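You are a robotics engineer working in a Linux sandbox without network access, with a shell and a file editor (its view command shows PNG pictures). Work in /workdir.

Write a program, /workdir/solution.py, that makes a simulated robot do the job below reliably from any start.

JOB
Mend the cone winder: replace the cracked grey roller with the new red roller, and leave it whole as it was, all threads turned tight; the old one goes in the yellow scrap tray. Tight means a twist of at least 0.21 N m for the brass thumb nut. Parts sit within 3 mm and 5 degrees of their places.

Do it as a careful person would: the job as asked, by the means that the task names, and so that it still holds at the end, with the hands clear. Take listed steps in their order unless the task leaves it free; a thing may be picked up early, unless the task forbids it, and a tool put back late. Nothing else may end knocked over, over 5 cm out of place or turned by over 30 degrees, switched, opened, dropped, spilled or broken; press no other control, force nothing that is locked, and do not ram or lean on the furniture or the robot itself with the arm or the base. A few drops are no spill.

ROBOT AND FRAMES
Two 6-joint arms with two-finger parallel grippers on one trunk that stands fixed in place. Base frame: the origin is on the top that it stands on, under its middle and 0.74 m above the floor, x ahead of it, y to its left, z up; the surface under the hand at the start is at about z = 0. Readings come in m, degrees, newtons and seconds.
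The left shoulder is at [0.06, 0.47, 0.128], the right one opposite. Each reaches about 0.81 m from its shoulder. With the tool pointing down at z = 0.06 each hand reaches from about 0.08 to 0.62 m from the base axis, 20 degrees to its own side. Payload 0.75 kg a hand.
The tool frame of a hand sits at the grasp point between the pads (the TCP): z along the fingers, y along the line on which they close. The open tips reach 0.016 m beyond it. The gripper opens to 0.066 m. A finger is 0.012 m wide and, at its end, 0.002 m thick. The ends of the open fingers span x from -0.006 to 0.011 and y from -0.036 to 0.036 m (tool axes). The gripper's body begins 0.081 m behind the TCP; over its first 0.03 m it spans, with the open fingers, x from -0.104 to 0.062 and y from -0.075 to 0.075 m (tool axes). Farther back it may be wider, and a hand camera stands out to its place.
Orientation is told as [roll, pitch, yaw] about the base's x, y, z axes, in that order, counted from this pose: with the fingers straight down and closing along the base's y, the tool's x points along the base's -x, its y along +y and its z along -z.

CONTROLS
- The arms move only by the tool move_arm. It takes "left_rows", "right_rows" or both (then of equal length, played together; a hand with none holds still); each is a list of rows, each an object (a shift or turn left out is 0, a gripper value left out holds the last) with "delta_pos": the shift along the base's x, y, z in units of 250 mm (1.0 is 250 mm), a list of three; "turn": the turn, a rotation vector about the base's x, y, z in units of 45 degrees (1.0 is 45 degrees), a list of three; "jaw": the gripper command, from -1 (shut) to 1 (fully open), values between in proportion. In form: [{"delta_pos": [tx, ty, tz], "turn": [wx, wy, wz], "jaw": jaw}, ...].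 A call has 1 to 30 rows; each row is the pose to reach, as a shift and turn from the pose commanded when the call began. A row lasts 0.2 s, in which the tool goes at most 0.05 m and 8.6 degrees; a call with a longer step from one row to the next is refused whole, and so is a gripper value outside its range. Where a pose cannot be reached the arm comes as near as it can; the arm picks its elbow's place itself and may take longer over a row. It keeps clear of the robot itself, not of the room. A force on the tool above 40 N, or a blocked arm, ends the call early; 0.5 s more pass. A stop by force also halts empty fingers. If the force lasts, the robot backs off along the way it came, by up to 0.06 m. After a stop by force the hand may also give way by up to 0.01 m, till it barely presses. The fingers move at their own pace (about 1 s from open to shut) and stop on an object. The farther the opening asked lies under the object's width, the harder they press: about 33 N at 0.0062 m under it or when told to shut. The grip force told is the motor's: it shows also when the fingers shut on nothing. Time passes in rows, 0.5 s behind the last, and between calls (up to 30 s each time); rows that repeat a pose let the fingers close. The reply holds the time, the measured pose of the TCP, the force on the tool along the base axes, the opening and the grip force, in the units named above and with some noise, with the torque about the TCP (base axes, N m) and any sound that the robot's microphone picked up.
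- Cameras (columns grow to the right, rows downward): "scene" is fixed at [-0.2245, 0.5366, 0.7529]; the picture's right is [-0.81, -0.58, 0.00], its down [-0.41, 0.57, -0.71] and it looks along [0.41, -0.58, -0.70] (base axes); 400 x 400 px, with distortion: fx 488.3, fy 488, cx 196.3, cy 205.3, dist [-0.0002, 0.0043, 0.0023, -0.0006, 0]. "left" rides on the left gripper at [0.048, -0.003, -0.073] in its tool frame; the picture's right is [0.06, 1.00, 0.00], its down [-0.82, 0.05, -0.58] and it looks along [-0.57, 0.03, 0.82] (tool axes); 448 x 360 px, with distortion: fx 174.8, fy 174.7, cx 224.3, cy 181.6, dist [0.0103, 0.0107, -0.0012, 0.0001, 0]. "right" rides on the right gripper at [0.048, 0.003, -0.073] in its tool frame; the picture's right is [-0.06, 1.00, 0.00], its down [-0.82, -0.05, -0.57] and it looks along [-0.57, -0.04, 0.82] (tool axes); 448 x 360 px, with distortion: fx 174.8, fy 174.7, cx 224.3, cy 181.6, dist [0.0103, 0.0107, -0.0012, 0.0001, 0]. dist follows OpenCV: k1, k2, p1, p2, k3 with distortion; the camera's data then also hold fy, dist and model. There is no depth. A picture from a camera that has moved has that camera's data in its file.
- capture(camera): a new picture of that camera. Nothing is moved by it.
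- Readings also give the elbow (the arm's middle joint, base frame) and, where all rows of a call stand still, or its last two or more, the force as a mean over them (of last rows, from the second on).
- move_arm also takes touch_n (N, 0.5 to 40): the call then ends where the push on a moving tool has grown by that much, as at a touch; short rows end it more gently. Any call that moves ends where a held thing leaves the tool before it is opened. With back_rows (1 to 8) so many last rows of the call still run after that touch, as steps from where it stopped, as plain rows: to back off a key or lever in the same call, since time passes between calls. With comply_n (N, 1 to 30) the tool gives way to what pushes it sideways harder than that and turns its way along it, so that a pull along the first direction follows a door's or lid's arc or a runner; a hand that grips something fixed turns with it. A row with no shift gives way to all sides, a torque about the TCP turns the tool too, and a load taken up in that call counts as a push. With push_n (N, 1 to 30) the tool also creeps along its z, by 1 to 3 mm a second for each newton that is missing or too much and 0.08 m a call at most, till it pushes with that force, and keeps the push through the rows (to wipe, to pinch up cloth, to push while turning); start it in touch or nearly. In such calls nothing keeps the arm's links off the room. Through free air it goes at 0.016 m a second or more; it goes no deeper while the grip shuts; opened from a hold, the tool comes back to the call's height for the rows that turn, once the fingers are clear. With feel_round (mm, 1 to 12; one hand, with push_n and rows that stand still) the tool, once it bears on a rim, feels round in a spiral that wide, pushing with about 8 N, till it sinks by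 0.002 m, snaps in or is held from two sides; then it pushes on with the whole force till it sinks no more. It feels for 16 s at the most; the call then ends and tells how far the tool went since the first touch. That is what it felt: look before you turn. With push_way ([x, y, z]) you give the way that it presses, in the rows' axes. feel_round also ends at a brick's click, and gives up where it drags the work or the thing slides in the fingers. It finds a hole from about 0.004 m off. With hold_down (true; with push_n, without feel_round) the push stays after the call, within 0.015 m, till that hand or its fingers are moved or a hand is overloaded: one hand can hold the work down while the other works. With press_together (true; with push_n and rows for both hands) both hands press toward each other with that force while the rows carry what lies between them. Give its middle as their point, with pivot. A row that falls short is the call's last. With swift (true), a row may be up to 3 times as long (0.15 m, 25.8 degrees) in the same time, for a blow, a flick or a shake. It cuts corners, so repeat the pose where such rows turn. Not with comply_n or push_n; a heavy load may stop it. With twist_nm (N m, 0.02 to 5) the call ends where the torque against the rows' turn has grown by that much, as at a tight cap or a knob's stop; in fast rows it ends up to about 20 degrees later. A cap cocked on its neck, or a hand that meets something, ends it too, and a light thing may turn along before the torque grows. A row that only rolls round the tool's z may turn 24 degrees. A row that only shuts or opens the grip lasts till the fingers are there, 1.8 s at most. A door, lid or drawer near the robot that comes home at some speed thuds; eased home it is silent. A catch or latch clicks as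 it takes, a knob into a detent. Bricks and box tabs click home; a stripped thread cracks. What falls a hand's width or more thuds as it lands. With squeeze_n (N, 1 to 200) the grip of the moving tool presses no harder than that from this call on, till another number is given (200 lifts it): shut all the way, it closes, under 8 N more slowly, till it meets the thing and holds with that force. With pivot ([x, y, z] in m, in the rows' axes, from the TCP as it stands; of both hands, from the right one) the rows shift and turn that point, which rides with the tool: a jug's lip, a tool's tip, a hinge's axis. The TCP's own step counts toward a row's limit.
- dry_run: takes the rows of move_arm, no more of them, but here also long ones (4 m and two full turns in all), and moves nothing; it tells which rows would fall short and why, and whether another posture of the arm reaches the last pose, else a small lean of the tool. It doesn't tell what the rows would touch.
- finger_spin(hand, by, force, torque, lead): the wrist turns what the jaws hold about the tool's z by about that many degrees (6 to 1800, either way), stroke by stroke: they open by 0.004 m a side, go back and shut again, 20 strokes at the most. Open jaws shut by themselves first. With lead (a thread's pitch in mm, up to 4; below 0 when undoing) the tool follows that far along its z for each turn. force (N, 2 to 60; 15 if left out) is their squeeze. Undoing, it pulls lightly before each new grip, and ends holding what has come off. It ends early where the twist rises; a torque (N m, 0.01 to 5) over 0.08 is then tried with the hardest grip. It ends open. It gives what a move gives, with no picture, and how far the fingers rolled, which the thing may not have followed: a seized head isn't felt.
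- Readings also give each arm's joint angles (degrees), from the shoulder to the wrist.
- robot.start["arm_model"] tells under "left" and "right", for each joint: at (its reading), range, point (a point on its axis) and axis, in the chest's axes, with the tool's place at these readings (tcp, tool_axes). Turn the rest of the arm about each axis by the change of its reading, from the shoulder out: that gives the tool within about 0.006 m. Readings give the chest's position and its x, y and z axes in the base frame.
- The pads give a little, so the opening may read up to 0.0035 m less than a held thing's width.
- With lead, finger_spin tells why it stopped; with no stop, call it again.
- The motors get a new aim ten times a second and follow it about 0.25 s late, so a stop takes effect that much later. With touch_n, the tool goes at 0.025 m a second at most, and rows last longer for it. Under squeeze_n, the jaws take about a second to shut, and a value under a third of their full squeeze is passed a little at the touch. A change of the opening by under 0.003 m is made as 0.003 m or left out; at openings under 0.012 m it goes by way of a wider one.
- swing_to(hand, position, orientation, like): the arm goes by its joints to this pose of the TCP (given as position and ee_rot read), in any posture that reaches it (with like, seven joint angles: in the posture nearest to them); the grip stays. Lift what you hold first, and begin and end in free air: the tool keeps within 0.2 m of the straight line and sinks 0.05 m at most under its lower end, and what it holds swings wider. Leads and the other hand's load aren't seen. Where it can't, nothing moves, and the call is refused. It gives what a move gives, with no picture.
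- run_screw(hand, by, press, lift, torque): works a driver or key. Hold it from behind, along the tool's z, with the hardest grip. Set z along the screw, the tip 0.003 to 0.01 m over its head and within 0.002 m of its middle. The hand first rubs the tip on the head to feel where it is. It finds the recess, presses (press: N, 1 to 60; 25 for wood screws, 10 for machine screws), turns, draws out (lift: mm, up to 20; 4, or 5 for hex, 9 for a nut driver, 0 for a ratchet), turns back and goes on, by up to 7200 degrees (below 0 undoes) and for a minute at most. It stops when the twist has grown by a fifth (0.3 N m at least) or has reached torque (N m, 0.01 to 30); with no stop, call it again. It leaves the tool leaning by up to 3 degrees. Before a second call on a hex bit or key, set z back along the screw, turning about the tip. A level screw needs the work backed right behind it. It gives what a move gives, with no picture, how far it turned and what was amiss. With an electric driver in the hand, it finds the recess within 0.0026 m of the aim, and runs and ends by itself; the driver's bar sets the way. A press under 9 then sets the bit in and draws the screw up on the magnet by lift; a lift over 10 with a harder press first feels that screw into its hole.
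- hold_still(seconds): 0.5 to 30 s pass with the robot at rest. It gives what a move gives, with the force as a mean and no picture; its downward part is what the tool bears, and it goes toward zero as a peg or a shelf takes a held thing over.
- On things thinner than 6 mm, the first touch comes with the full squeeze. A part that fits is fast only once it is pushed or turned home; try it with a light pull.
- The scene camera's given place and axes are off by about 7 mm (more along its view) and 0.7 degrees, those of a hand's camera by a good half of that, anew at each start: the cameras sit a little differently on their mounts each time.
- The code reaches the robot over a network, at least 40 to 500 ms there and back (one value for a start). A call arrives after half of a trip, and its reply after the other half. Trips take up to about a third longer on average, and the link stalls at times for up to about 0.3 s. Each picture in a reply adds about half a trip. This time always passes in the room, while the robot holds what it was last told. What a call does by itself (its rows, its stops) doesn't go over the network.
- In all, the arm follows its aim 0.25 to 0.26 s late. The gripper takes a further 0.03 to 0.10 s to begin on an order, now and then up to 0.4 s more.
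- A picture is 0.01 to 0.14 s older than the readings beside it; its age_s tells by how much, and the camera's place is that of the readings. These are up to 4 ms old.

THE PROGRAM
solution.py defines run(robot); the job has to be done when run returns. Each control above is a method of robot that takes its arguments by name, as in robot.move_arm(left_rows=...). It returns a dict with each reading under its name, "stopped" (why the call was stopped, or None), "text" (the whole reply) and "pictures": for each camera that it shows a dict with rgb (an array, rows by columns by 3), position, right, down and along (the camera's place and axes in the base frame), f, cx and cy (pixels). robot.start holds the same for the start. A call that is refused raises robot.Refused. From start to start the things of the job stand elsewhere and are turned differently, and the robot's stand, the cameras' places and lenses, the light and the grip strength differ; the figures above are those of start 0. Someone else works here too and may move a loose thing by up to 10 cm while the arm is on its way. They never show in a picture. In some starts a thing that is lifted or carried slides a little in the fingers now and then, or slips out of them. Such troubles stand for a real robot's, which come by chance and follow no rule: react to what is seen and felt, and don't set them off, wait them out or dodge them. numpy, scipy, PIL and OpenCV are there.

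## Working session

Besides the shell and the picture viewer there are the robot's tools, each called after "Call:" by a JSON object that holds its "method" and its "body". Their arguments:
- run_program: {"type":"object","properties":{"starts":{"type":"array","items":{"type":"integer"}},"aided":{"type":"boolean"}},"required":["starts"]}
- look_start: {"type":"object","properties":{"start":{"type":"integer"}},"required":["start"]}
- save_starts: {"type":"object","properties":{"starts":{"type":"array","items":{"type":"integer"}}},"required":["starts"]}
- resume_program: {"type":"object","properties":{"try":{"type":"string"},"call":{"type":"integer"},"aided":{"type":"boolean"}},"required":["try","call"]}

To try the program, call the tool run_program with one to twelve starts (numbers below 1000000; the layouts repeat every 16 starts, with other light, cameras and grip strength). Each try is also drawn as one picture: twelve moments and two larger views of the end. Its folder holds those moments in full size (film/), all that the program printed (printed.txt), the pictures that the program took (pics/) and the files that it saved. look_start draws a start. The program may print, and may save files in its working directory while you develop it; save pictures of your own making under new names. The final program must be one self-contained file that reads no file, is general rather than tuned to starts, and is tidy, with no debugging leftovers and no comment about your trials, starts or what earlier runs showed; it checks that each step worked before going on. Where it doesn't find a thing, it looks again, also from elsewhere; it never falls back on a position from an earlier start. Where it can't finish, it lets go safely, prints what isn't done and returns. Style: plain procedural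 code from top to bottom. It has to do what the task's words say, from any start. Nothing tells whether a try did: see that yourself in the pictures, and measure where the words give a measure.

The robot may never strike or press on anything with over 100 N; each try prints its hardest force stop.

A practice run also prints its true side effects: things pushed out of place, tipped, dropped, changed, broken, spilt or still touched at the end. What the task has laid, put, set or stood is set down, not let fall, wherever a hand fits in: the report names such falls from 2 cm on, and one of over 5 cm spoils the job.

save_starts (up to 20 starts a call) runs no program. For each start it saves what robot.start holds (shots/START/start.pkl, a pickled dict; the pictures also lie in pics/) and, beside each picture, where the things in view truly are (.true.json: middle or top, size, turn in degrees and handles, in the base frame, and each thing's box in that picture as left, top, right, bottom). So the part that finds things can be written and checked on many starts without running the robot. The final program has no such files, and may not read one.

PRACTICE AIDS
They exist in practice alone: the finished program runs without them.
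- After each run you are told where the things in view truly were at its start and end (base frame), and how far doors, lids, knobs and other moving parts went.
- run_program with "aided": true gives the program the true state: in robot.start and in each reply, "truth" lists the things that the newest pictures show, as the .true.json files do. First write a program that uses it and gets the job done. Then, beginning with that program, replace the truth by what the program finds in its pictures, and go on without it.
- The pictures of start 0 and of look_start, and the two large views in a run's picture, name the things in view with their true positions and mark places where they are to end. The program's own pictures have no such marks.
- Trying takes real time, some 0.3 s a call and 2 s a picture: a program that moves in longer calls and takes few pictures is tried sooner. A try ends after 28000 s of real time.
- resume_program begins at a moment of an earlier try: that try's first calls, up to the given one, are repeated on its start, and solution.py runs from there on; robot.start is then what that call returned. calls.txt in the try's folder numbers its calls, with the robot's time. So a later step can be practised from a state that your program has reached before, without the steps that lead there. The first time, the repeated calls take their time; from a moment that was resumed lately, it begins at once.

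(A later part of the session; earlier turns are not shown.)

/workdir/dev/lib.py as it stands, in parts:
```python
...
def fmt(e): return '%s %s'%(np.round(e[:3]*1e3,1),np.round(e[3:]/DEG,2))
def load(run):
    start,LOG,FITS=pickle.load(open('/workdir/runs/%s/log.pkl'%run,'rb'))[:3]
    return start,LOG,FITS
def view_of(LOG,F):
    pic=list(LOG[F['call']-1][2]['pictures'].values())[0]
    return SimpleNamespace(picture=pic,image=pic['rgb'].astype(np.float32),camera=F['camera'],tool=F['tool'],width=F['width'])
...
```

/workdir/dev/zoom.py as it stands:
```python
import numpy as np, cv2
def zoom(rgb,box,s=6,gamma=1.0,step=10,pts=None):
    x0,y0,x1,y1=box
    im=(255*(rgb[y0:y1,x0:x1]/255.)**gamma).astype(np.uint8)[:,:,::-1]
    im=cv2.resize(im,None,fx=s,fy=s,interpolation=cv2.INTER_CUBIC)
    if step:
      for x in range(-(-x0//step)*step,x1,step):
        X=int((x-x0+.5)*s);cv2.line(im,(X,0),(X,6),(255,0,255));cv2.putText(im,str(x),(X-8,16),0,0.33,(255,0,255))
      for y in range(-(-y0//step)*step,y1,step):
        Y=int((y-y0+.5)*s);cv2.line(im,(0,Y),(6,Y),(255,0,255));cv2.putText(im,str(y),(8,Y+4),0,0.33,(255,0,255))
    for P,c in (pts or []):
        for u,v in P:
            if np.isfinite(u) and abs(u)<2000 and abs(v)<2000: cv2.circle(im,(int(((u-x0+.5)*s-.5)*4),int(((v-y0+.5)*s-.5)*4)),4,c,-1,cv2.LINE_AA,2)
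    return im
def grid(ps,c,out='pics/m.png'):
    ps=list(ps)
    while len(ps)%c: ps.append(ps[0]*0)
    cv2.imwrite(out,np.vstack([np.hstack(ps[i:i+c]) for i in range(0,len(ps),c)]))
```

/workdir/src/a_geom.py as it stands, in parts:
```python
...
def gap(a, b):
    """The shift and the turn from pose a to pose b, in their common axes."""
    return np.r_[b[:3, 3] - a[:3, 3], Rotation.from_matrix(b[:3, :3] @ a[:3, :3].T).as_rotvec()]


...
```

```bash
cd /workdir && cat src/e_cal.py dev/common.py dev/x6.py dev/hooks.py dev/lib.py
```

```text
# ---------------------------------------------------------------- calibration

def fit_fingers(arm, views):
    """Finds where the camera sits on the hand from the fingers' edges; gives that and its information."""
    steps = np.arange(-13, 13.1, 1.0) * MM
    grid = np.stack(np.meshgrid(steps, steps, steps), -1).reshape(-1, 3)
    score = -0.02 * (grid ** 2).sum(1) / (8 * MM) ** 2
    for view in views:
        points, tangents = finger_edges(view.width)
        normals = edge_normals(view, arm.mount, points, tangents)[1]
        light = cv2.GaussianBlur(np.log(view.image.mean(2) + 20), (0, 0), 1.2)
        pixels = project(view, arm.mount, points[None] - grid[:, None])
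        slope = sum(sample(cv2.Sobel(light, -1, 1 - k, k), pixels) * normals[:, k] for k in (0, 1))
        score += np.clip(slope / 0.4, -0.3, 1).mean(1) / len(views)
    x = np.r_[grid[score.argmax()], 0, 0, 0]
    for reach in (3, 2, 2):
        founds = []
        for view in views:
            points, tangents = finger_edges(view.width)
            pixels, normals = edge_normals(view, moved(arm.mount, x), points, tangents)
            offset, strength = find_edges(view, pixels, normals, DARK, reach)
            keep = (strength > 0.06) & (np.abs(pixels - [224, 180]) < [218, 174]).all(1)
            founds.append(np.c_[points, pixels + offset[:, None] * normals, normals][keep])

        def misses(y):
            each = [edge_misses(v, moved(arm.mount, y), found) for v, found in zip(views, founds)]
            return np.concatenate(each) / np.sqrt(len(views))

        x, info = solve(misses, x, CAL_SIGMA[:6], soft=0.4 / np.sqrt(len(views)), rounds=2)
    return x, info


def winder_pattern(yaw, cell):
    """What the plate and the wheel look like from above, round the roller's pin."""
    steps = np.arange(-0.18, 0.1801, cell)
    gx, gy = np.meshgrid(steps, steps, indexing="ij")
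    x, y = np.cos(yaw) * gx + np.sin(yaw) * gy, np.cos(yaw) * gy - np.sin(yaw) * gx
    outside = np.maximum(np.abs(x + 0.028) - 0.11, np.abs(y) - 0.065)
    wheel = np.hypot(x + 0.073, y) < 0.052
    plate = (outside < 0) & ~wheel & (np.abs(x) > 0.013)
    rim = (outside > 0.004) & (outside < 0.025)
    blue = plate / plate.sum() - 0.5 * rim / rim.sum() - 0.5 * wheel / wheel.sum()
    return blue.astype(np.float32), (0.5 * (wheel / wheel.sum() - plate / plate.sum())).astype(np.float32)


def spot_winder(view, mask):
    """The winder's rough pose from the colours of one picture, and a score of up to 3."""
    cell = 0.004
    xs, ys = np.arange(-0.2, 0.6, cell), np.arange(-0.65, 0.5, cell)
    blue, wood = top_view(view, "blue", mask, xs, ys, 0.014), top_view(view, "wood", mask, xs, ys, 0.032)
    best = (-9, None)
    for yaw in np.arange(-180, 180, 5) * DEG:
        patterns = winder_pattern(yaw, cell)
        score = sum(cv2.matchTemplate(m, p, cv2.TM_CCORR) for m, p in zip((blue, wood), patterns))
        i, j = np.unravel_index(score.argmax(), score.shape)
        if score[i, j] > best[0]:
            best = (score[i, j], flat(xs[i] + 0.18, ys[j] + 0.18, yaw))
    return best[1], best[0]


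def lock_winder(view, fitted, things=()):
    """Finds the winder anywhere in the picture and fits it, allowing for an ill-known camera."""
    mask = hidden(view, things, 6)
    rough, score = spot_winder(view, mask)
    if score < 0.9:
        return None
    loose = [0.02, 0.02, 0.015, 4 * DEG, 4 * DEG, 6 * DEG]
    found = fit(view, winder_bodies(fitted), rough, loose, mask, (14, 10, 7, 5, 3, 2, 2))
    return found if found.share > 0.55 and found.count > 80 else None


def calibrate(arm, views, fits, fingers):
    """Solves for the arm's calibration from sightings of the winder; gives the winder's pose and each misfit."""
    slack = np.diag(np.r_[[0.4 * MM] * 3, [0.12 * DEG] * 3] ** 2)
    sights = []
    for view, found in zip(views, fits):
        seen = inverse(view.camera) @ found.pose
        spread = np.linalg.inv(found.info + np.eye(6)) + slack
        sights.append((view, seen, np.linalg.cholesky(np.linalg.inv(spread)).T))
    mount, mount_info = fingers
    mount_root = np.linalg.cholesky(np.linalg.inv(
        np.linalg.inv(mount_info + np.eye(6)) + np.diag(np.r_[[0.3 * MM] * 3, [0.1 * DEG] * 3] ** 2))).T

    def misses(x):
        out = [mount_root @ (x[:6] - mount)]
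        for view, seen, root in sights:
            camera = forward(arm, view.q + bend(x, view.torque))[0] @ true_mount(arm, x)
            out.append(root @ gap(np.eye(4), inverse(flat(*x[18:])) @ camera @ seen))
        return np.concatenate(out)

    rough = [*fits[-1].pose[:2, 3], yaw_of(fits[-1].pose)]
    x = np.r_[mount, arm.cal[6:], rough]
    sigma, mean = np.r_[CAL_SIGMA, 1, 1, 1], np.r_[CAL_MEAN, rough]
    x = solve(misses, x, sigma, mean, rounds=2)[0]
    x = solve(misses, x, sigma, mean, soft=3, rounds=2)[0]
    arm.cal = x[:18]
    arm.pose = true_pose(arm, arm.q)
    return flat(*x[18:]), np.linalg.norm(misses(x).reshape(-1, 6), axis=1)




def survey(arm, fitted, winder):
    views, fits = [], []
    for x, y, z, yaw, lean, w in [(0.06, 0, 0.19, 180, -12, .066), (0.10, 0, 0.125, 180, 0, .05), (0.11, 0, 0.075, 180, 0, .066), (0.09, 0.03, 0.175, 215, 0, .04), (0.02, 0.0, 0.18, 135, 0, .066),
                               (-0.02, 0.0, 0.185, 90, 0, .05), (0.0, 0.0, 0.185, 65, -15, .066), (0.05, 0, 0.22, 150, 10, .033)]:
        arm.jaw = 2 * w / OPEN - 1
        goal = winder @ shift(x, y, z) @ down(yaw * DEG, lean * DEG)
        if goal[2, 3] > arm.pose[2, 3] + 0.03 and arm.pose[2,3]<0.17: travel(arm, raised(arm.pose, goal[2, 3] - arm.pose[2, 3]))
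        travel(arm, goal)
        view = capture(arm)
        k = max(1, 4 - len(views))
        f = fit(view, winder_bodies(fitted), winder, [0.003*k]*3+[1*DEG*k]*3, hidden(view, margin=3), (14, 9, 5, 3, 2, 2))
        views.append(view); fits.append(f)
        fingers = fit_fingers(arm, views) if len(views) in (1, 4, 8) else fingers
        winder, mis = calibrate(arm, views, fits, fingers)
    print('fingers', fmt(fingers[0]), 'cal', fmt(arm.cal[:6]), arm.cal[6:]/DEG, winder[:2,3]*1e3, yaw_of(winder)/DEG, mis)
    return winder

def local(arm, fitted, winder):
    view = capture(arm)
    return fit(view, winder_bodies(fitted), winder, [0.003,0.003,0.0007,0.2*DEG,0.2*DEG,DEG], hidden(view), (5, 3, 2)).pose

def opening(robot):
    left, right = make_arm(robot, "left"), make_arm(robot, "right")
    travel(left, shift(0.25, 0.33, 0.28) @ down(-30 * DEG))
    travel(right, shift(0.2, -0.2, 0.26) @ down(0))
    travel(right, shift(0.18, -0.15, 0.25) @ down(90 * DEG, -10 * DEG))
    fitted = set(PARTS)
    view = capture(right)
    f = lock_winder(view, fitted)
    winder = flat(*f.pose[:2, 3], yaw_of(f.pose))
    winder = survey(right, fitted, winder)
    arm = right
    arm.jaw = 0.7
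    travel(arm, winder @ shift(0, 0, 0.18) @ down(180 * DEG))
    goal = local(arm, fitted, winder) @ shift(0, 0, 0.118) @ down(180 * DEG)
    travel(arm, raised(goal, 0.02)); slide(arm, goal); print('slid', state(arm, goal)); n=len(_LOG); settle(arm, goal); print(len(_LOG)-n, state(arm, goal))
    set_jaw(arm, 0, squeeze_n=20)
    slide(arm, raised(goal, 0.048), (0, 0, 0.05)); print('up', state(arm, goal))
    travel(arm, raised(goal, 0.08))
    travel(arm, shift(0.33, -0.5, 0.2) @ down(0))
    goal = shift(0.33, -0.5, 0.062) @ down(0)
    travel(arm, raised(goal, 0.015)); slide(arm, goal); print('down', state(arm, goal))
    set_jaw(arm, 0.06)
    travel(arm, raised(goal, 0.13))
    travel(arm, winder @ shift(0.03, 0, 0.16) @ down(180 * DEG))
    fitted.discard('core')
    return left, right, winder, fitted

def state(arm, ref):
    r = arm.reply; n = arm.name
    return '%s w %.1f gf %.1f F %s T %s' % (fmt(gap(ref, arm.pose)), arm.width*1e3, r[n+'_grasp_force'], arm.force, np.array(r[n+'_ft_torque']))

def things(name):
    r = [l[2] for l in _LOG if l[0] == 'capture'][-1]
    t = r.get('truth', [])
    t = t['things'] if isinstance(t, dict) else t
    return [(x['centre'], x['yaw'], x['tilt']) for x in t if name in x['name']]

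def level(pose, z=0.05):
    return flat(*apply(pose, [0, 0, z])[:2], yaw_of(pose), pose[2, 3])

def snap(arm, tag):
    v = capture(arm)
    _SNAPS.append((tag, v))
    return v
_SNAPS = []

def park(arm, x, y, z, yaw, tag, w=0.05, high=0.16):
    travel(arm, shift(x, y, high) @ down(yaw * DEG))
    goal = shift(x, y, z) @ down(yaw * DEG)
    travel(arm, raised(goal, 0.015)); snap(arm, tag + ' held low'); slide(arm, goal); print(tag, 'down', state(arm, goal))
    set_jaw(arm, w); snap(arm, tag + ' placed')
    slide(arm, raised(goal, 0.03), stride=0.015); snap(arm, tag + ' table')
    arm.jaw = 1
    for dx, dy, dz, dyaw, lean in [(0, 0, 0.05, 45, 0), (-0.03, 0, 0.05, 0, 25), (0.0, 0, 0.08, -40, -10)]:
        travel(arm, shift(x + dx, y + dy, z + dz) @ down((yaw + dyaw) * DEG, lean * DEG)); snap(arm, tag + ' table')
    print(tag, things(tag.split()[-1]))
    travel(arm, shift(x, y, high) @ down(yaw * DEG))

def unscrew(arm, winder, fitted, y, name):
    arm.jaw = 2 * 0.040 / OPEN - 1
    travel(arm, winder @ shift(0, y, 0.135) @ down(90 * DEG))
    travel(arm, winder @ shift(0, y, 0.095) @ down(90 * DEG))
    winder = level(local(arm, fitted, winder))
    def at(yaw, k): return winder @ shift(0, y, 0.069 + k * MM / 3) @ down(yaw * DEG)
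    P = (0, 0, 0.013)
    slide(arm, at(90, 0), P)
    for k in range(20):
        nudge(arm, at(30, k), P)
        settle(arm, at(30, k), P, 0.8 * MM, 2 * MM, 4)
        set_jaw(arm, 0, squeeze_n=200 if k == 0 else 15)
        nudge(arm, at(150 if k < 19 else 90, k), P)
        if k < 19: set_jaw(arm, 0.036)
    snap(arm, name + ' held on')
    slide(arm, at(90, 70), P); print('lifted', state(arm, at(90, 70)))
    snap(arm, name + ' held above'); fitted.discard(name)
    travel(arm, winder @ shift(0, y, 0.14) @ down(90 * DEG)); snap(arm, name + ' held above')
    return winder

def run(robot):
    global _VERBOSE
    _VERBOSE = False
    left, arm, winder, fitted = opening(robot)
    unscrew(arm, winder, fitted, 0.047, 'far nut'); park(arm, 0.30, -0.39, 0.021, 0, 'far nut')
    winder = unscrew(arm, winder, fitted, -0.047, 'near nut'); park(arm, 0.42, -0.56, 0.021, 0, 'near nut')
    def tour(places):
        arm.jaw = 1
        for x, y, z, yaw in places:
            travel(arm, winder @ shift(x, y, max(z, 0.13)) @ down(yaw * DEG))
            travel(arm, winder @ shift(x, y, z) @ down(yaw * DEG)); local(arm, fitted, winder)
            travel(arm, winder @ shift(x, y, max(z, 0.13)) @ down(yaw * DEG))
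    tour([(0.03, 0, 0.12, 180), (0, 0.047, 0.08, 135), (0, 0.047, 0.08, 90), (0, -0.047, 0.08, 135), (0, -0.047, 0.08, 90)])
    arm.jaw = 2 * 0.045 / OPEN - 1
    travel(arm, winder @ shift(0, 0, 0.13) @ down(90 * DEG))
    travel(arm, winder @ shift(0, 0, 0.085) @ down(90 * DEG))
    winder = level(local(arm, fitted, winder))
    goal = winder @ shift(0, 0, 0.057) @ down(90 * DEG); P = (0, 0, 0.013)
    slide(arm, goal, P); settle(arm, goal, P); local(arm, fitted, winder)
    set_jaw(arm, 0, squeeze_n=25); print('bar', state(arm, goal)); snap(arm, 'bar held on')
    slide(arm, raised(goal, 0.03), P, 0.005); print('bar', state(arm, goal)); snap(arm, 'bar held above')
    slide(arm, raised(goal, 0.07), P); print('bar', state(arm, goal)); snap(arm, 'bar held above')
    travel(arm, raised(goal, 0.10)); fitted.discard('bar')
    park(arm, 0.25, -0.60, 0.018, 0, 'bar')
    tour([(0.03, 0, 0.12, 180), (0.0, 0, 0.08, 180), (0.0, 0, 0.08, 135), (0, 0, 0.08, 90)])
    arm.jaw = 2 * 0.032 / OPEN - 1
    travel(arm, winder @ shift(0, 0, 0.13) @ down(180 * DEG))
    travel(arm, winder @ shift(0, 0, 0.09) @ down(180 * DEG))
    winder = level(local(arm, fitted, winder))
    goal = winder @ shift(0, 0, 0.064) @ down(180 * DEG); P = (0, 0, 0.03)
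    slide(arm, goal, P); settle(arm, goal, P)
    set_jaw(arm, 0, squeeze_n=25); print('roller', state(arm, goal)); snap(arm, 'roller held on')
    slide(arm, raised(goal, 0.045), P); print('roller', state(arm, goal)); snap(arm, 'roller held above')
    slide(arm, raised(goal, 0.09), P); print('roller', state(arm, goal)); snap(arm, 'roller held above')
    fitted.discard('roller')
    park(arm, 0.41, -0.42, 0.046, 0, 'grey roller', high=0.18)
    tour([(0.03, 0, 0.12, 180), (0.0, 0, 0.08, 180), (0.0, 0, 0.08, 135), (0, 0, 0.08, 90)])
    travel(arm, shift(0.2, -0.25, 0.2) @ down(45 * DEG)); snap(arm, 'red')
    x, y, _ = things('red')[0][0]
    for dz, yaw, lean in [(0.12, 45, 0), (0.08, 45, 0), (0.08, 90, 0), (0.06, 70, 0)]:
        travel(arm, shift(x + 0.01, y, dz) @ down(yaw * DEG, lean * DEG)); snap(arm, 'red')
    travel(arm, raised(arm.pose, 0.06))


# ======== development hooks (not part of the final program)
import pickle as _pickle, time as _time, traceback as _tb
_LOG=[];_FITS=[]
class _Proxy:
    def __init__(s,r): s._r=r;s.start=r.start;s.Refused=r.Refused
    def __getattr__(s,n):
        f=getattr(s._r,n)
        def g(**k):
            try: r=f(**k)
            except s._r.Refused as e:
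                print('REFUSED',n,e);_LOG.append((n,k,e.args));raise
            _LOG.append((n,k,r))
            extra=[l for l in r['text'].split('\n') if l and not l.startswith(('clock','left_','right_','chest','taken')) and 'joints allow' not in l]
            if (r.get('stopped') or extra) and n!='dry_run': print('   [%d %s t=%s]'%(len(_LOG),n,r.get('clock')),'stopped=',r.get('stopped'),' | '.join(extra))
            return r
        return g
np.set_printoptions(precision=2,suppress=True,linewidth=200)
def fmt(e): return '%s %s'%(np.round(e[:3]*1e3,1),np.round(e[3:]/DEG,2))
_fit=fit
def fit(view,bodies,guess,sigma,mask,*a,**k):
    f=_fit(view,bodies,guess,sigma,mask,*a,**k)
    found,_=match_edges(view,bodies,f.pose,mask,2)
    cam=inverse(f.pose)@view.camera
    n=[i+1 for i,l in enumerate(_LOG) if l[0]=='capture' and any(p is view.picture for p in l[2]['pictures'].values())]
    _FITS.append(dict(call=n[0] if n else 0,uv=project(view,cam,found[:,:3]),miss=edge_misses(view,cam,found),share=f.share,count=f.count,pose=f.pose,guess=guess,camera=view.camera,tool=view.tool,width=view.width,nb=len(bodies)))
    if _VERBOSE: print('      fit call %s nb %d share %.2f n %d  d %s'%(n,len(bodies),f.share,f.count,fmt(gap(np.eye(4),inverse(guess)@f.pose))))
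    return f
_VERBOSE=True
_run=run
def run(robot):
    t=_time.process_time()
    try: _run(_Proxy(robot))
    except Exception: _tb.print_exc(file=__import__('sys').stdout)
    finally:
        _pickle.dump((robot.start,_LOG,_FITS,globals().get("_SNAPS")),open('log.pkl','wb'));print('cpu',round(_time.process_time()-t,1),'calls',len(_LOG),'pics',sum(l[0]=='capture' for l in _LOG))
import glob,pickle,sys
src=''.join(open(f).read() for f in sorted(glob.glob('/workdir/src/[a-e]_*.py')))
exec(src)
sys.path.insert(0,'/workdir/dev')
from zoom import zoom,grid
np.set_printoptions(precision=2,suppress=True,linewidth=200)
def fmt(e): return '%s %s'%(np.round(e[:3]*1e3,1),np.round(e[3:]/DEG,2))
def load(run):
    start,LOG,FITS=pickle.load(open('/workdir/runs/%s/log.pkl'%run,'rb'))[:3]
    return start,LOG,FITS
def view_of(LOG,F):
    pic=list(LOG[F['call']-1][2]['pictures'].values())[0]
    return SimpleNamespace(picture=pic,image=pic['rgb'].astype(np.float32),camera=F['camera'],tool=F['tool'],width=F['width'])
def ring(x,y,r,z,n=24):
    a=np.arange(n)*2*np.pi/n
    return np.c_[x+r*np.cos(a),y+r*np.sin(a),z+0*a]*MM
def ray(view,cam,uv):
    p=view.picture
    K=np.array([[p['f'],0,p['cx']],[0,p['fy'],p['cy']],[0,0,1]])
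    n=cv2.undistortPoints(np.array(uv,float).reshape(-1,1,2),K,np.array(p['dist']))[:,0]
    return np.c_[n,np.ones(len(n))]@cam[:3,:3].T
def around(view,cam,pt,h):
    c=project(view,cam,np.array(pt)*MM).round().astype(int)
    x0=int(np.clip(c[0]-h,0,448-2*h));y0=int(np.clip(c[1]-h,0,360-2*h))
    return (x0,y0,x0+2*h,y0+2*h)
```

```bash
cd /workdir && cat dev/zoom.py dev/calls.py mont.py; grep -v "stops so far" runs/013_start13/printed.txt | cut -c1-220 | head -150
```

```text
import numpy as np, cv2
def zoom(rgb,box,s=6,gamma=1.0,step=10,pts=None):
    x0,y0,x1,y1=box
    im=(255*(rgb[y0:y1,x0:x1]/255.)**gamma).astype(np.uint8)[:,:,::-1]
    im=cv2.resize(im,None,fx=s,fy=s,interpolation=cv2.INTER_CUBIC)
    if step:
      for x in range(-(-x0//step)*step,x1,step):
        X=int((x-x0+.5)*s);cv2.line(im,(X,0),(X,6),(255,0,255));cv2.putText(im,str(x),(X-8,16),0,0.33,(255,0,255))
      for y in range(-(-y0//step)*step,y1,step):
        Y=int((y-y0+.5)*s);cv2.line(im,(0,Y),(6,Y),(255,0,255));cv2.putText(im,str(y),(8,Y+4),0,0.33,(255,0,255))
    for P,c in (pts or []):
        for u,v in P:
            if np.isfinite(u) and abs(u)<2000 and abs(v)<2000: cv2.circle(im,(int(((u-x0+.5)*s-.5)*4),int(((v-y0+.5)*s-.5)*4)),4,c,-1,cv2.LINE_AA,2)
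    return im
def grid(ps,c,out='pics/m.png'):
    ps=list(ps)
    while len(ps)%c: ps.append(ps[0]*0)
    cv2.imwrite(out,np.vstack([np.hstack(ps[i:i+c]) for i in range(0,len(ps),c)]))
exec(open('/workdir/dev/lib.py').read())
run,a0,a1=sys.argv[1],int(sys.argv[2]),int(sys.argv[3])
name=sys.argv[4] if len(sys.argv)>4 else 'right'
s,LOG,F=load(run)
a=make_arm(SimpleNamespace(start=s),name)
for i,(n,k,r) in enumerate(LOG[:a1]):
    if n=='move_arm' and name+'_rows' in k and isinstance(r,dict):
        q0=a.q;take_reply(a,r)
        row=k[name+'_rows'][-1]
        if i+1>=a0:
            step=np.r_[np.array(row.get('delta_pos',[0,0,0]))*.25,np.array(row.get('turn',[0,0,0]))*45*DEG]
            dq=(backward(a,moved(forward(a,q0)[0],step),a.q)-q0)/DEG
            print(i+1,len(k[name+'_rows']),'cmd',dq,'dq',(a.q-q0)/DEG,'p',np.round(np.array(r[name+'_position'])*1e3,1),r[name+'_ee_rot'],'F',r[name+'_contact_force'],r[name+'_gripper_width'],{x:y for x,y in k.items() if 'rows' not in x} or '',(r['stopped'] or '')[:60])
    elif i+1>=a0: print(i+1,n)
import sys
from PIL import Image, ImageDraw
def mont(files,out,cols=2,scale=2,rot=False,crop=None):
    ims=[Image.open(f).convert('RGB') for f in files]
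    if crop: ims=[i.crop(crop) for i in ims]
    if rot: ims=[i.rotate(180) for i in ims]
    ims=[i.resize((int(i.width*scale),int(i.height*scale)),Image.LANCZOS) for i in ims]
    w=max(i.width for i in ims);h=max(i.height for i in ims)
    W=Image.new('RGB',(w*cols,h*((len(ims)+cols-1)//cols)))
    for k,i in enumerate(ims):
        ImageDraw.Draw(i).text((3,3),files[k].split('/')[-1],fill=(255,0,255))
        W.paste(i,((k%cols)*w,(k//cols)*h))
    W.save(out)
if __name__=='__main__':
    import argparse
    a=argparse.ArgumentParser();a.add_argument('files',nargs='+');a.add_argument('-o',default='pics/m.png');a.add_argument('-c',type=int,default=2);a.add_argument('-s',type=float,default=2);a.add_argument('-r',action='store_true');a.add_argument('--crop',type=int,nargs=4)
    a=a.parse_args();mont(a.files,a.o,a.c,a.s,a.r,a.crop)
fingers [-2.9  2.2 -1.7] [-0.09  0.36  0.07] cal [ 0.4  2.2 -1.9] [-0.    0.37  0.06] [-0.   -0.55  0.41 -3.02  0.68  0.75  0.    0.02  0.03  0.22  0.3   0.  ] [ 185.09 -155.02] -90.0877068737286 [9.64 0.98 0.9  1.05 1.4
slid [ 0.3  0.6 -0.8] [ 0.04 -0.11 -0.11] w 56.1 gf 0.1 F [-0.2  1.7  6.9] T [-0.37  0.19 -0.03]
1 [ 0.1 -0.3 -1.4] [-0.06 -0.01 -0.11] w 56.1 gf 0.0 F [0.  1.7 4. ] T [ 0.15 -0.03 -0.04]
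up [ 0.2  0.6 50.2] [-0.13  0.06 -0.2 ] w 34.7 gf 17.9 F [-0.2  1.  -9.3] T [ 0.37 -0.15  0.03]
down [-0.8  0.4 -2.1] [ 0.03 -0.1   0.03] w 34.7 gf 18.4 F [-0.5  0.5  9.6] T [0.19 0.42 0.01]
lifted [1.1 1.5 1.4] [-0.61  0.16  0.03] w 26.9 gf 12.7 F [  0.1   1.4 -11.2] T [ 0.29 -0.26  0.01]
far nut down [-0.2  0.4  0.5] [-0.06 -0.42 -0.11] w 26.9 gf 12.6 F [-0.1  0.6 14. ] T [-0.15  0.45  0.05]
far nut [([0.137, -0.15, 0.055], -89.0, 0), ([0.304, -0.383, 0.008], 36.0, 0)]
lifted [-0.5  0.3 -0.1] [-0.62  0.37  0.18] w 26.2 gf 15.2 F [ 0.2  1.5 -9.3] T [ 0.35 -0.19  0.09]
near nut down [-0.2 -0.3 -0. ] [ 0.06  0.33 -0.19] w 26.2 gf 15.6 F [ 2.7 -1.6 11.1] T [ 0.15  0.44 -0.01]
near nut [([0.426, -0.553, 0.008], 60.0, 0), ([0.304, -0.383, 0.008], 36.0, 0)]
bar [ 1.  -0.5  0.4] [-0.06  0.04  0.14] w 25.2 gf 22.1 F [2.7 4.6 0.5] T [ 0.26  0.   -0.05]
bar [ 0.1  2.8 33.7] [-0.12  0.07  0.04] w 25.2 gf 21.7 F [  0.6   2.  -11. ] T [ 0.37 -0.21  0.03]
bar [ 0.3 -0.6 71.1] [ 0.   -0.24  0.31] w 25.2 gf 22.6 F [ 1.5  5.4 -1.7] T [ 0.1  -0.05 -0.03]
bar down [-0.8 -0.3 -1.3] [ 0.08  0.16 -0.04] w 25.2 gf 22.2 F [ 0.9 -2.6 11.1] T [0.34 0.45 0.1 ]
bar [([0.255, -0.597, 0.004], -89.0, 0)]
roller [1.  0.2 1.8] [-0.36  0.18 -0.22] w 15.0 gf 22.0 F [3.4 7.9 0.9] T [-0.33  0.13  0.01]
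roller [ 1.   0.9 46.3] [-0.54 -0.11 -0.03] w 15.0 gf 21.6 F [  3.1   3.3 -10.6] T [ 0.21 -0.12  0.04]
roller [-0.2  1.6 96.5] [ 0.29 -0.24  0.04] w 15.0 gf 22.1 F [ 0.  -0.5 -9.5] T [ 0.4  -0.03 -0.02]
grey roller down [-1.3 -0.4  1.2] [-0.09  0.32  0.05] w 15.0 gf 21.5 F [-1.7 -0.6 18.6] T [-0.04  0.52 -0.01]
grey roller [([0.161, -0.335, 0.03], -55.0, 0), ([0.412, -0.412, 0.024], -167.0, 0)]
cpu 8.0 calls 495 pics 69
```

```bash
cd /workdir && cat > dev/v1.py <<'E'
exec(open('/workdir/dev/lib.py').read())
start,LOG,FITS,SN=pickle.load(open('/workdir/runs/013_start13/log.pkl','rb'))
for i,(t,v) in enumerate(SN): print(i,t,v.width, v.tool[:3,3])
for i,F in enumerate(FITS): print(i,F['call'],F['nb'],round(F['share'],2),F['count'],fmt(gap(F['pose'],F['tool'])))
E
python3 dev/v1.py
```

```text
0 far nut held on 0.0269 [ 0.23 -0.15  0.08]
1 far nut held above 0.0269 [ 0.23 -0.15  0.09]
2 far nut held above 0.0269 [ 0.23 -0.15  0.14]
3 far nut held low 0.0269 [ 0.3  -0.39  0.04]
4 far nut placed 0.0496 [ 0.3  -0.39  0.02]
5 far nut table 0.0496 [ 0.3  -0.39  0.05]
6 far nut table 0.0656 [ 0.3  -0.39  0.07]
7 far nut table 0.0656 [ 0.27 -0.39  0.07]
8 far nut table 0.0656 [ 0.3  -0.39  0.1 ]
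9 near nut held on 0.0262 [ 0.14 -0.15  0.08]
10 near nut held above 0.0262 [ 0.14 -0.15  0.09]
11 near nut held above 0.0262 [ 0.14 -0.15  0.14]
12 near nut held low 0.0262 [ 0.42 -0.56  0.04]
13 near nut placed 0.0503 [ 0.42 -0.56  0.02]
14 near nut table 0.0503 [ 0.42 -0.56  0.05]
15 near nut table 0.066 [ 0.42 -0.56  0.07]
16 near nut table 0.066 [ 0.39 -0.56  0.07]
17 near nut table 0.066 [ 0.42 -0.56  0.1 ]
18 bar held on 0.0252 [ 0.19 -0.15  0.06]
19 bar held above 0.0252 [ 0.19 -0.15  0.09]
20 bar held above 0.0252 [ 0.19 -0.15  0.13]
21 bar held low 0.0252 [ 0.25 -0.6   0.04]
22 bar placed 0.0496 [ 0.25 -0.6   0.02]
23 bar table 0.0503 [ 0.25 -0.6   0.05]
24 bar table 0.066 [ 0.25 -0.6   0.07]
25 bar table 0.066 [ 0.22 -0.6   0.07]
26 bar table 0.066 [ 0.25 -0.6   0.1 ]
27 roller held on 0.015 [ 0.18 -0.15  0.07]
28 roller held above 0.015 [ 0.18 -0.15  0.11]
29 roller held above 0.015 [ 0.18 -0.15  0.16]
30 grey roller held low 0.015 [ 0.41 -0.42  0.07]
31 grey roller placed 0.05 [ 0.41 -0.42  0.04]
32 grey roller table 0.05 [ 0.41 -0.42  0.08]
33 grey roller table 0.066 [ 0.41 -0.42  0.1 ]
34 grey roller table 0.066 [ 0.38 -0.42  0.1 ]
35 grey roller table 0.066 [ 0.41 -0.42  0.13]
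36 red 0.066 [ 0.2  -0.25  0.2 ]
37 red 0.066 [ 0.17 -0.33  0.12]
38 red 0.066 [ 0.17 -0.34  0.08]
39 red 0.066 [ 0.17 -0.33  0.08]
40 red 0.066 [ 0.17 -0.34  0.06]
0 4 20 0.95 263 [ 11.5  -9.2 253.8] [ -2.16 176.91 -13.49]
1 6 20 0.95 306 [ -2.9 -56.7 192.1] [ -2.86 176.58 -16.28]
2 8 20 0.94 264 [  -0.5 -101.5  124.1] [ -0.62 179.84  -0.17]
3 10 20 0.99 303 [  -1.1 -109.7   75.1] [  0.08 179.62   0.42]
4 13 20 0.91 160 [ 30.  -91.1 176.3] [  54.79 -171.4    -0.57]
5 15 20 0.96 329 [ -1.6 -17.9 180.1] [ 68.7  166.28   0.01]
6 17 20 0.96 376 [ -0.7  21.8 185.8] [-129.44 -125.     -0.16]
7 19 20 0.95 344 [ -0.1   1.4 182.6] [-141.77  -88.66   12.05]
8 21 20 0.92 279 [ -0.9 -47.8 221.2] [ 46.74 170.96  14.25]
9 23 20 0.96 379 [ -0.3  -0.3 180.8] [  0.52 179.97   0.34]
10 48 17 0.84 410 [46.6  0.8 94.2] [127.39 126.92  -0.21]
11 189 16 0.69 276 [-47.3   2.2  96.2] [127.16 127.1    0.61]
12 336 15 0.89 353 [ -0.2 -28.4 122.3] [ -0.16 179.96   0.1 ]
13 340 15 0.79 404 [48.1 -0.7 81.3] [ -69.24 -166.08    0.47]
14 344 15 0.81 446 [47.9  0.6 81.8] [-127.86 -126.52   -0.65]
15 348 15 0.81 299 [-48.7   1.1  82.8] [ 68.45 166.41   0.43]
16 352 15 0.63 262 [-46.9   1.4  83.6] [-127.39 -127.      0.13]
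17 356 15 0.85 469 [ 2.8  2.5 89. ] [-126.97 -127.21   -0.62]
18 368 15 0.72 405 [ 1.   0.2 56.8] [127.05 126.88  -0.28]
19 406 14 0.98 315 [ -1.  -26.3 122.4] [ -0.65 179.69   0.69]
20 410 14 0.95 300 [-0.9  2.4 83.6] [  -0.87 -179.97   -0.16]
21 414 14 0.92 303 [ 0.6  0.1 82.7] [ 68.83 166.29   0.8 ]
22 418 14 0.95 432 [-0.   1.7 82.5] [127.52 126.93   0.09]
23 422 14 0.97 182 [ 2.   2.5 92.4] [  -0.27 -179.88   -0.16]
24 471 12 0.94 308 [ -1.8 -29.3 121.1] [   0.16 -179.71   -0.1 ]
25 475 12 0.92 297 [-3.3  0.8 82.3] [  -0.7  -179.85    0.29]
26 479 12 0.87 301 [ 0.1  0.3 83.4] [ 69.14 166.02   0.58]
27 483 12 0.91 411 [ 0.2  0.4 82.7] [127.63 126.69   0.49]
```

```bash
cd /workdir && cat > dev/v2.py <<'E'
exec(open('/workdir/dev/lib.py').read())
run=sys.argv[1]
start,LOG,FITS,SN=pickle.load(open('/workdir/runs/%s/log.pkl'%run,'rb'))
ps=[]
for a in sys.argv[2:]:
    if a[0]=='f': im=view_of(LOG,FITS[int(a[1:])]).picture['rgb'];t=a
    else: t,v=SN[int(a)];im=v.picture['rgb'];t=a+' '+t
    im=np.ascontiguousarray(im[::-1,::-1,::-1]).copy();cv2.putText(im,t,(3,12),0,0.45,(255,0,255));ps.append(im)
grid(ps,4)
E
python3 dev/v2.py 013_start13 0 1 2 3 4 5 6 7 8 f12 f13 f14
```

```text
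(no output)
```

View /workdir/pics/m.png

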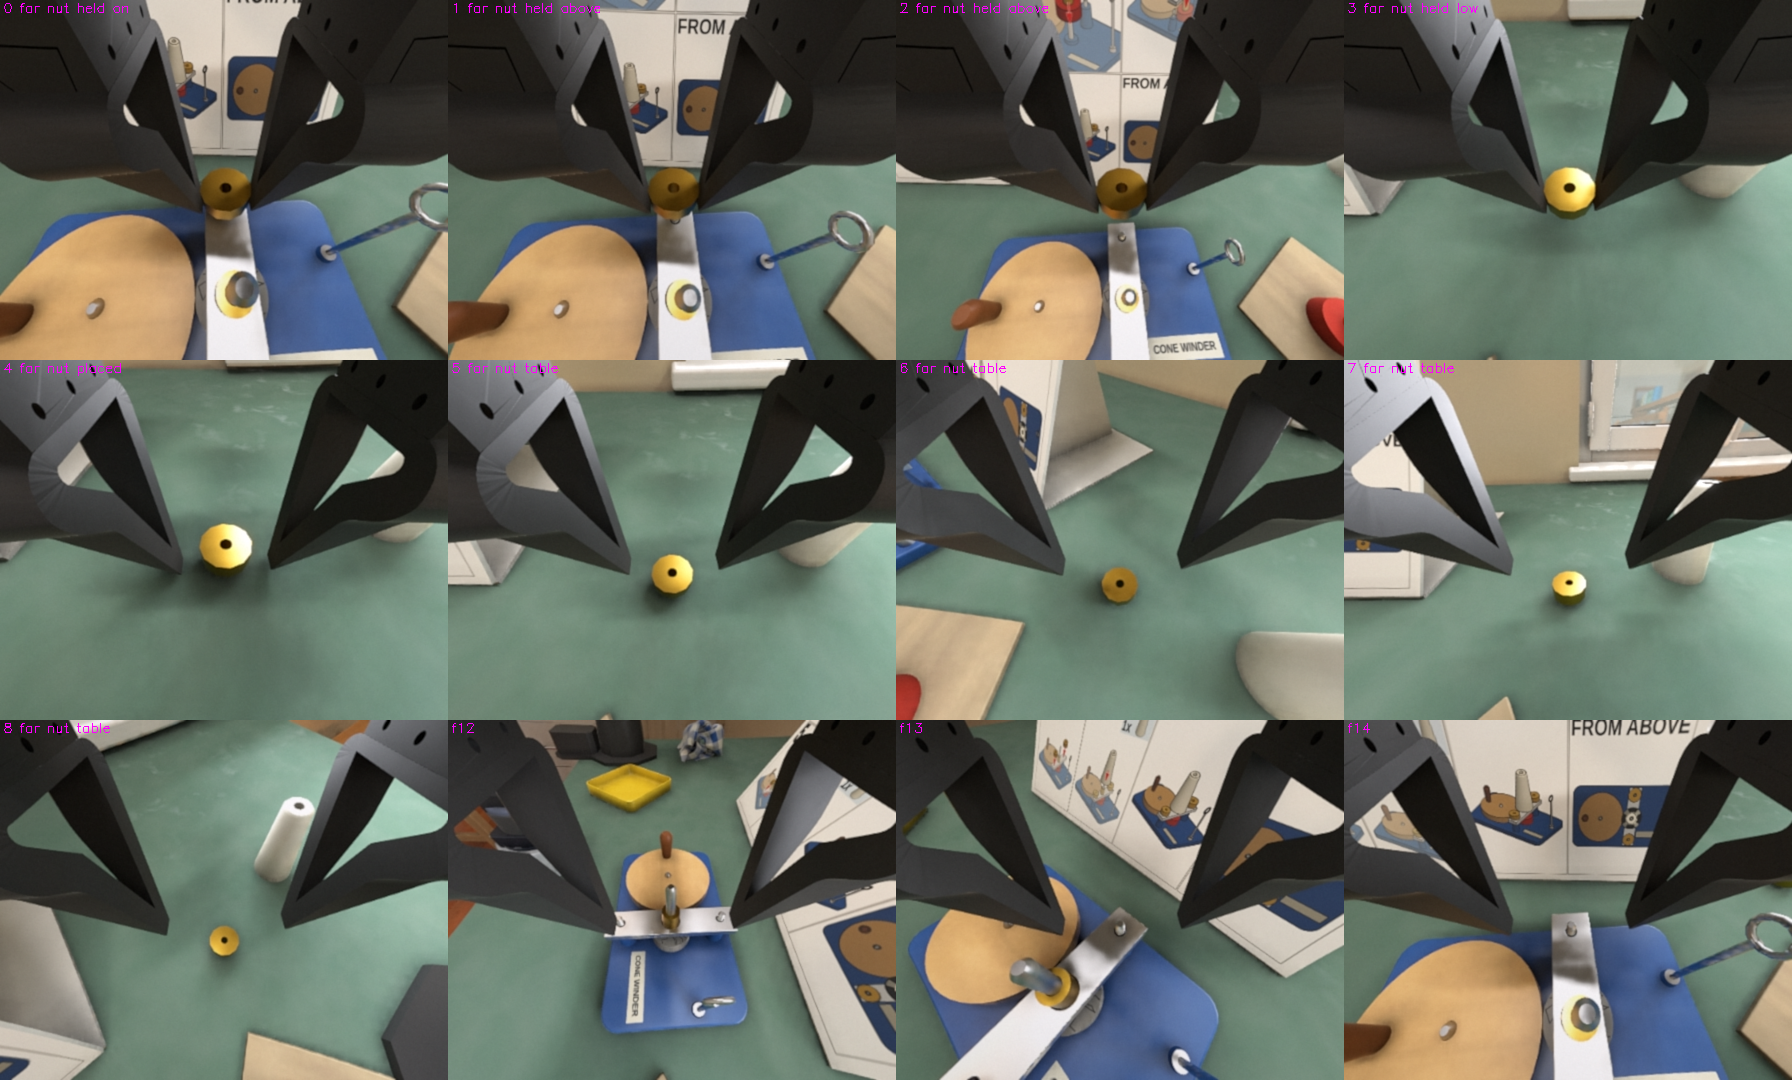

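```bash
cd /workdir && python3 dev/v2.py 013_start13 18 19 20 21 23 24 27 28 29 30 32 33 && cp pics/m.png pics/m1.png && python3 dev/v2.py 013_start13 f19 f20 f21 f22 f24 f25 f26 f27 36 37 38 40
```

```text
(no output)
```

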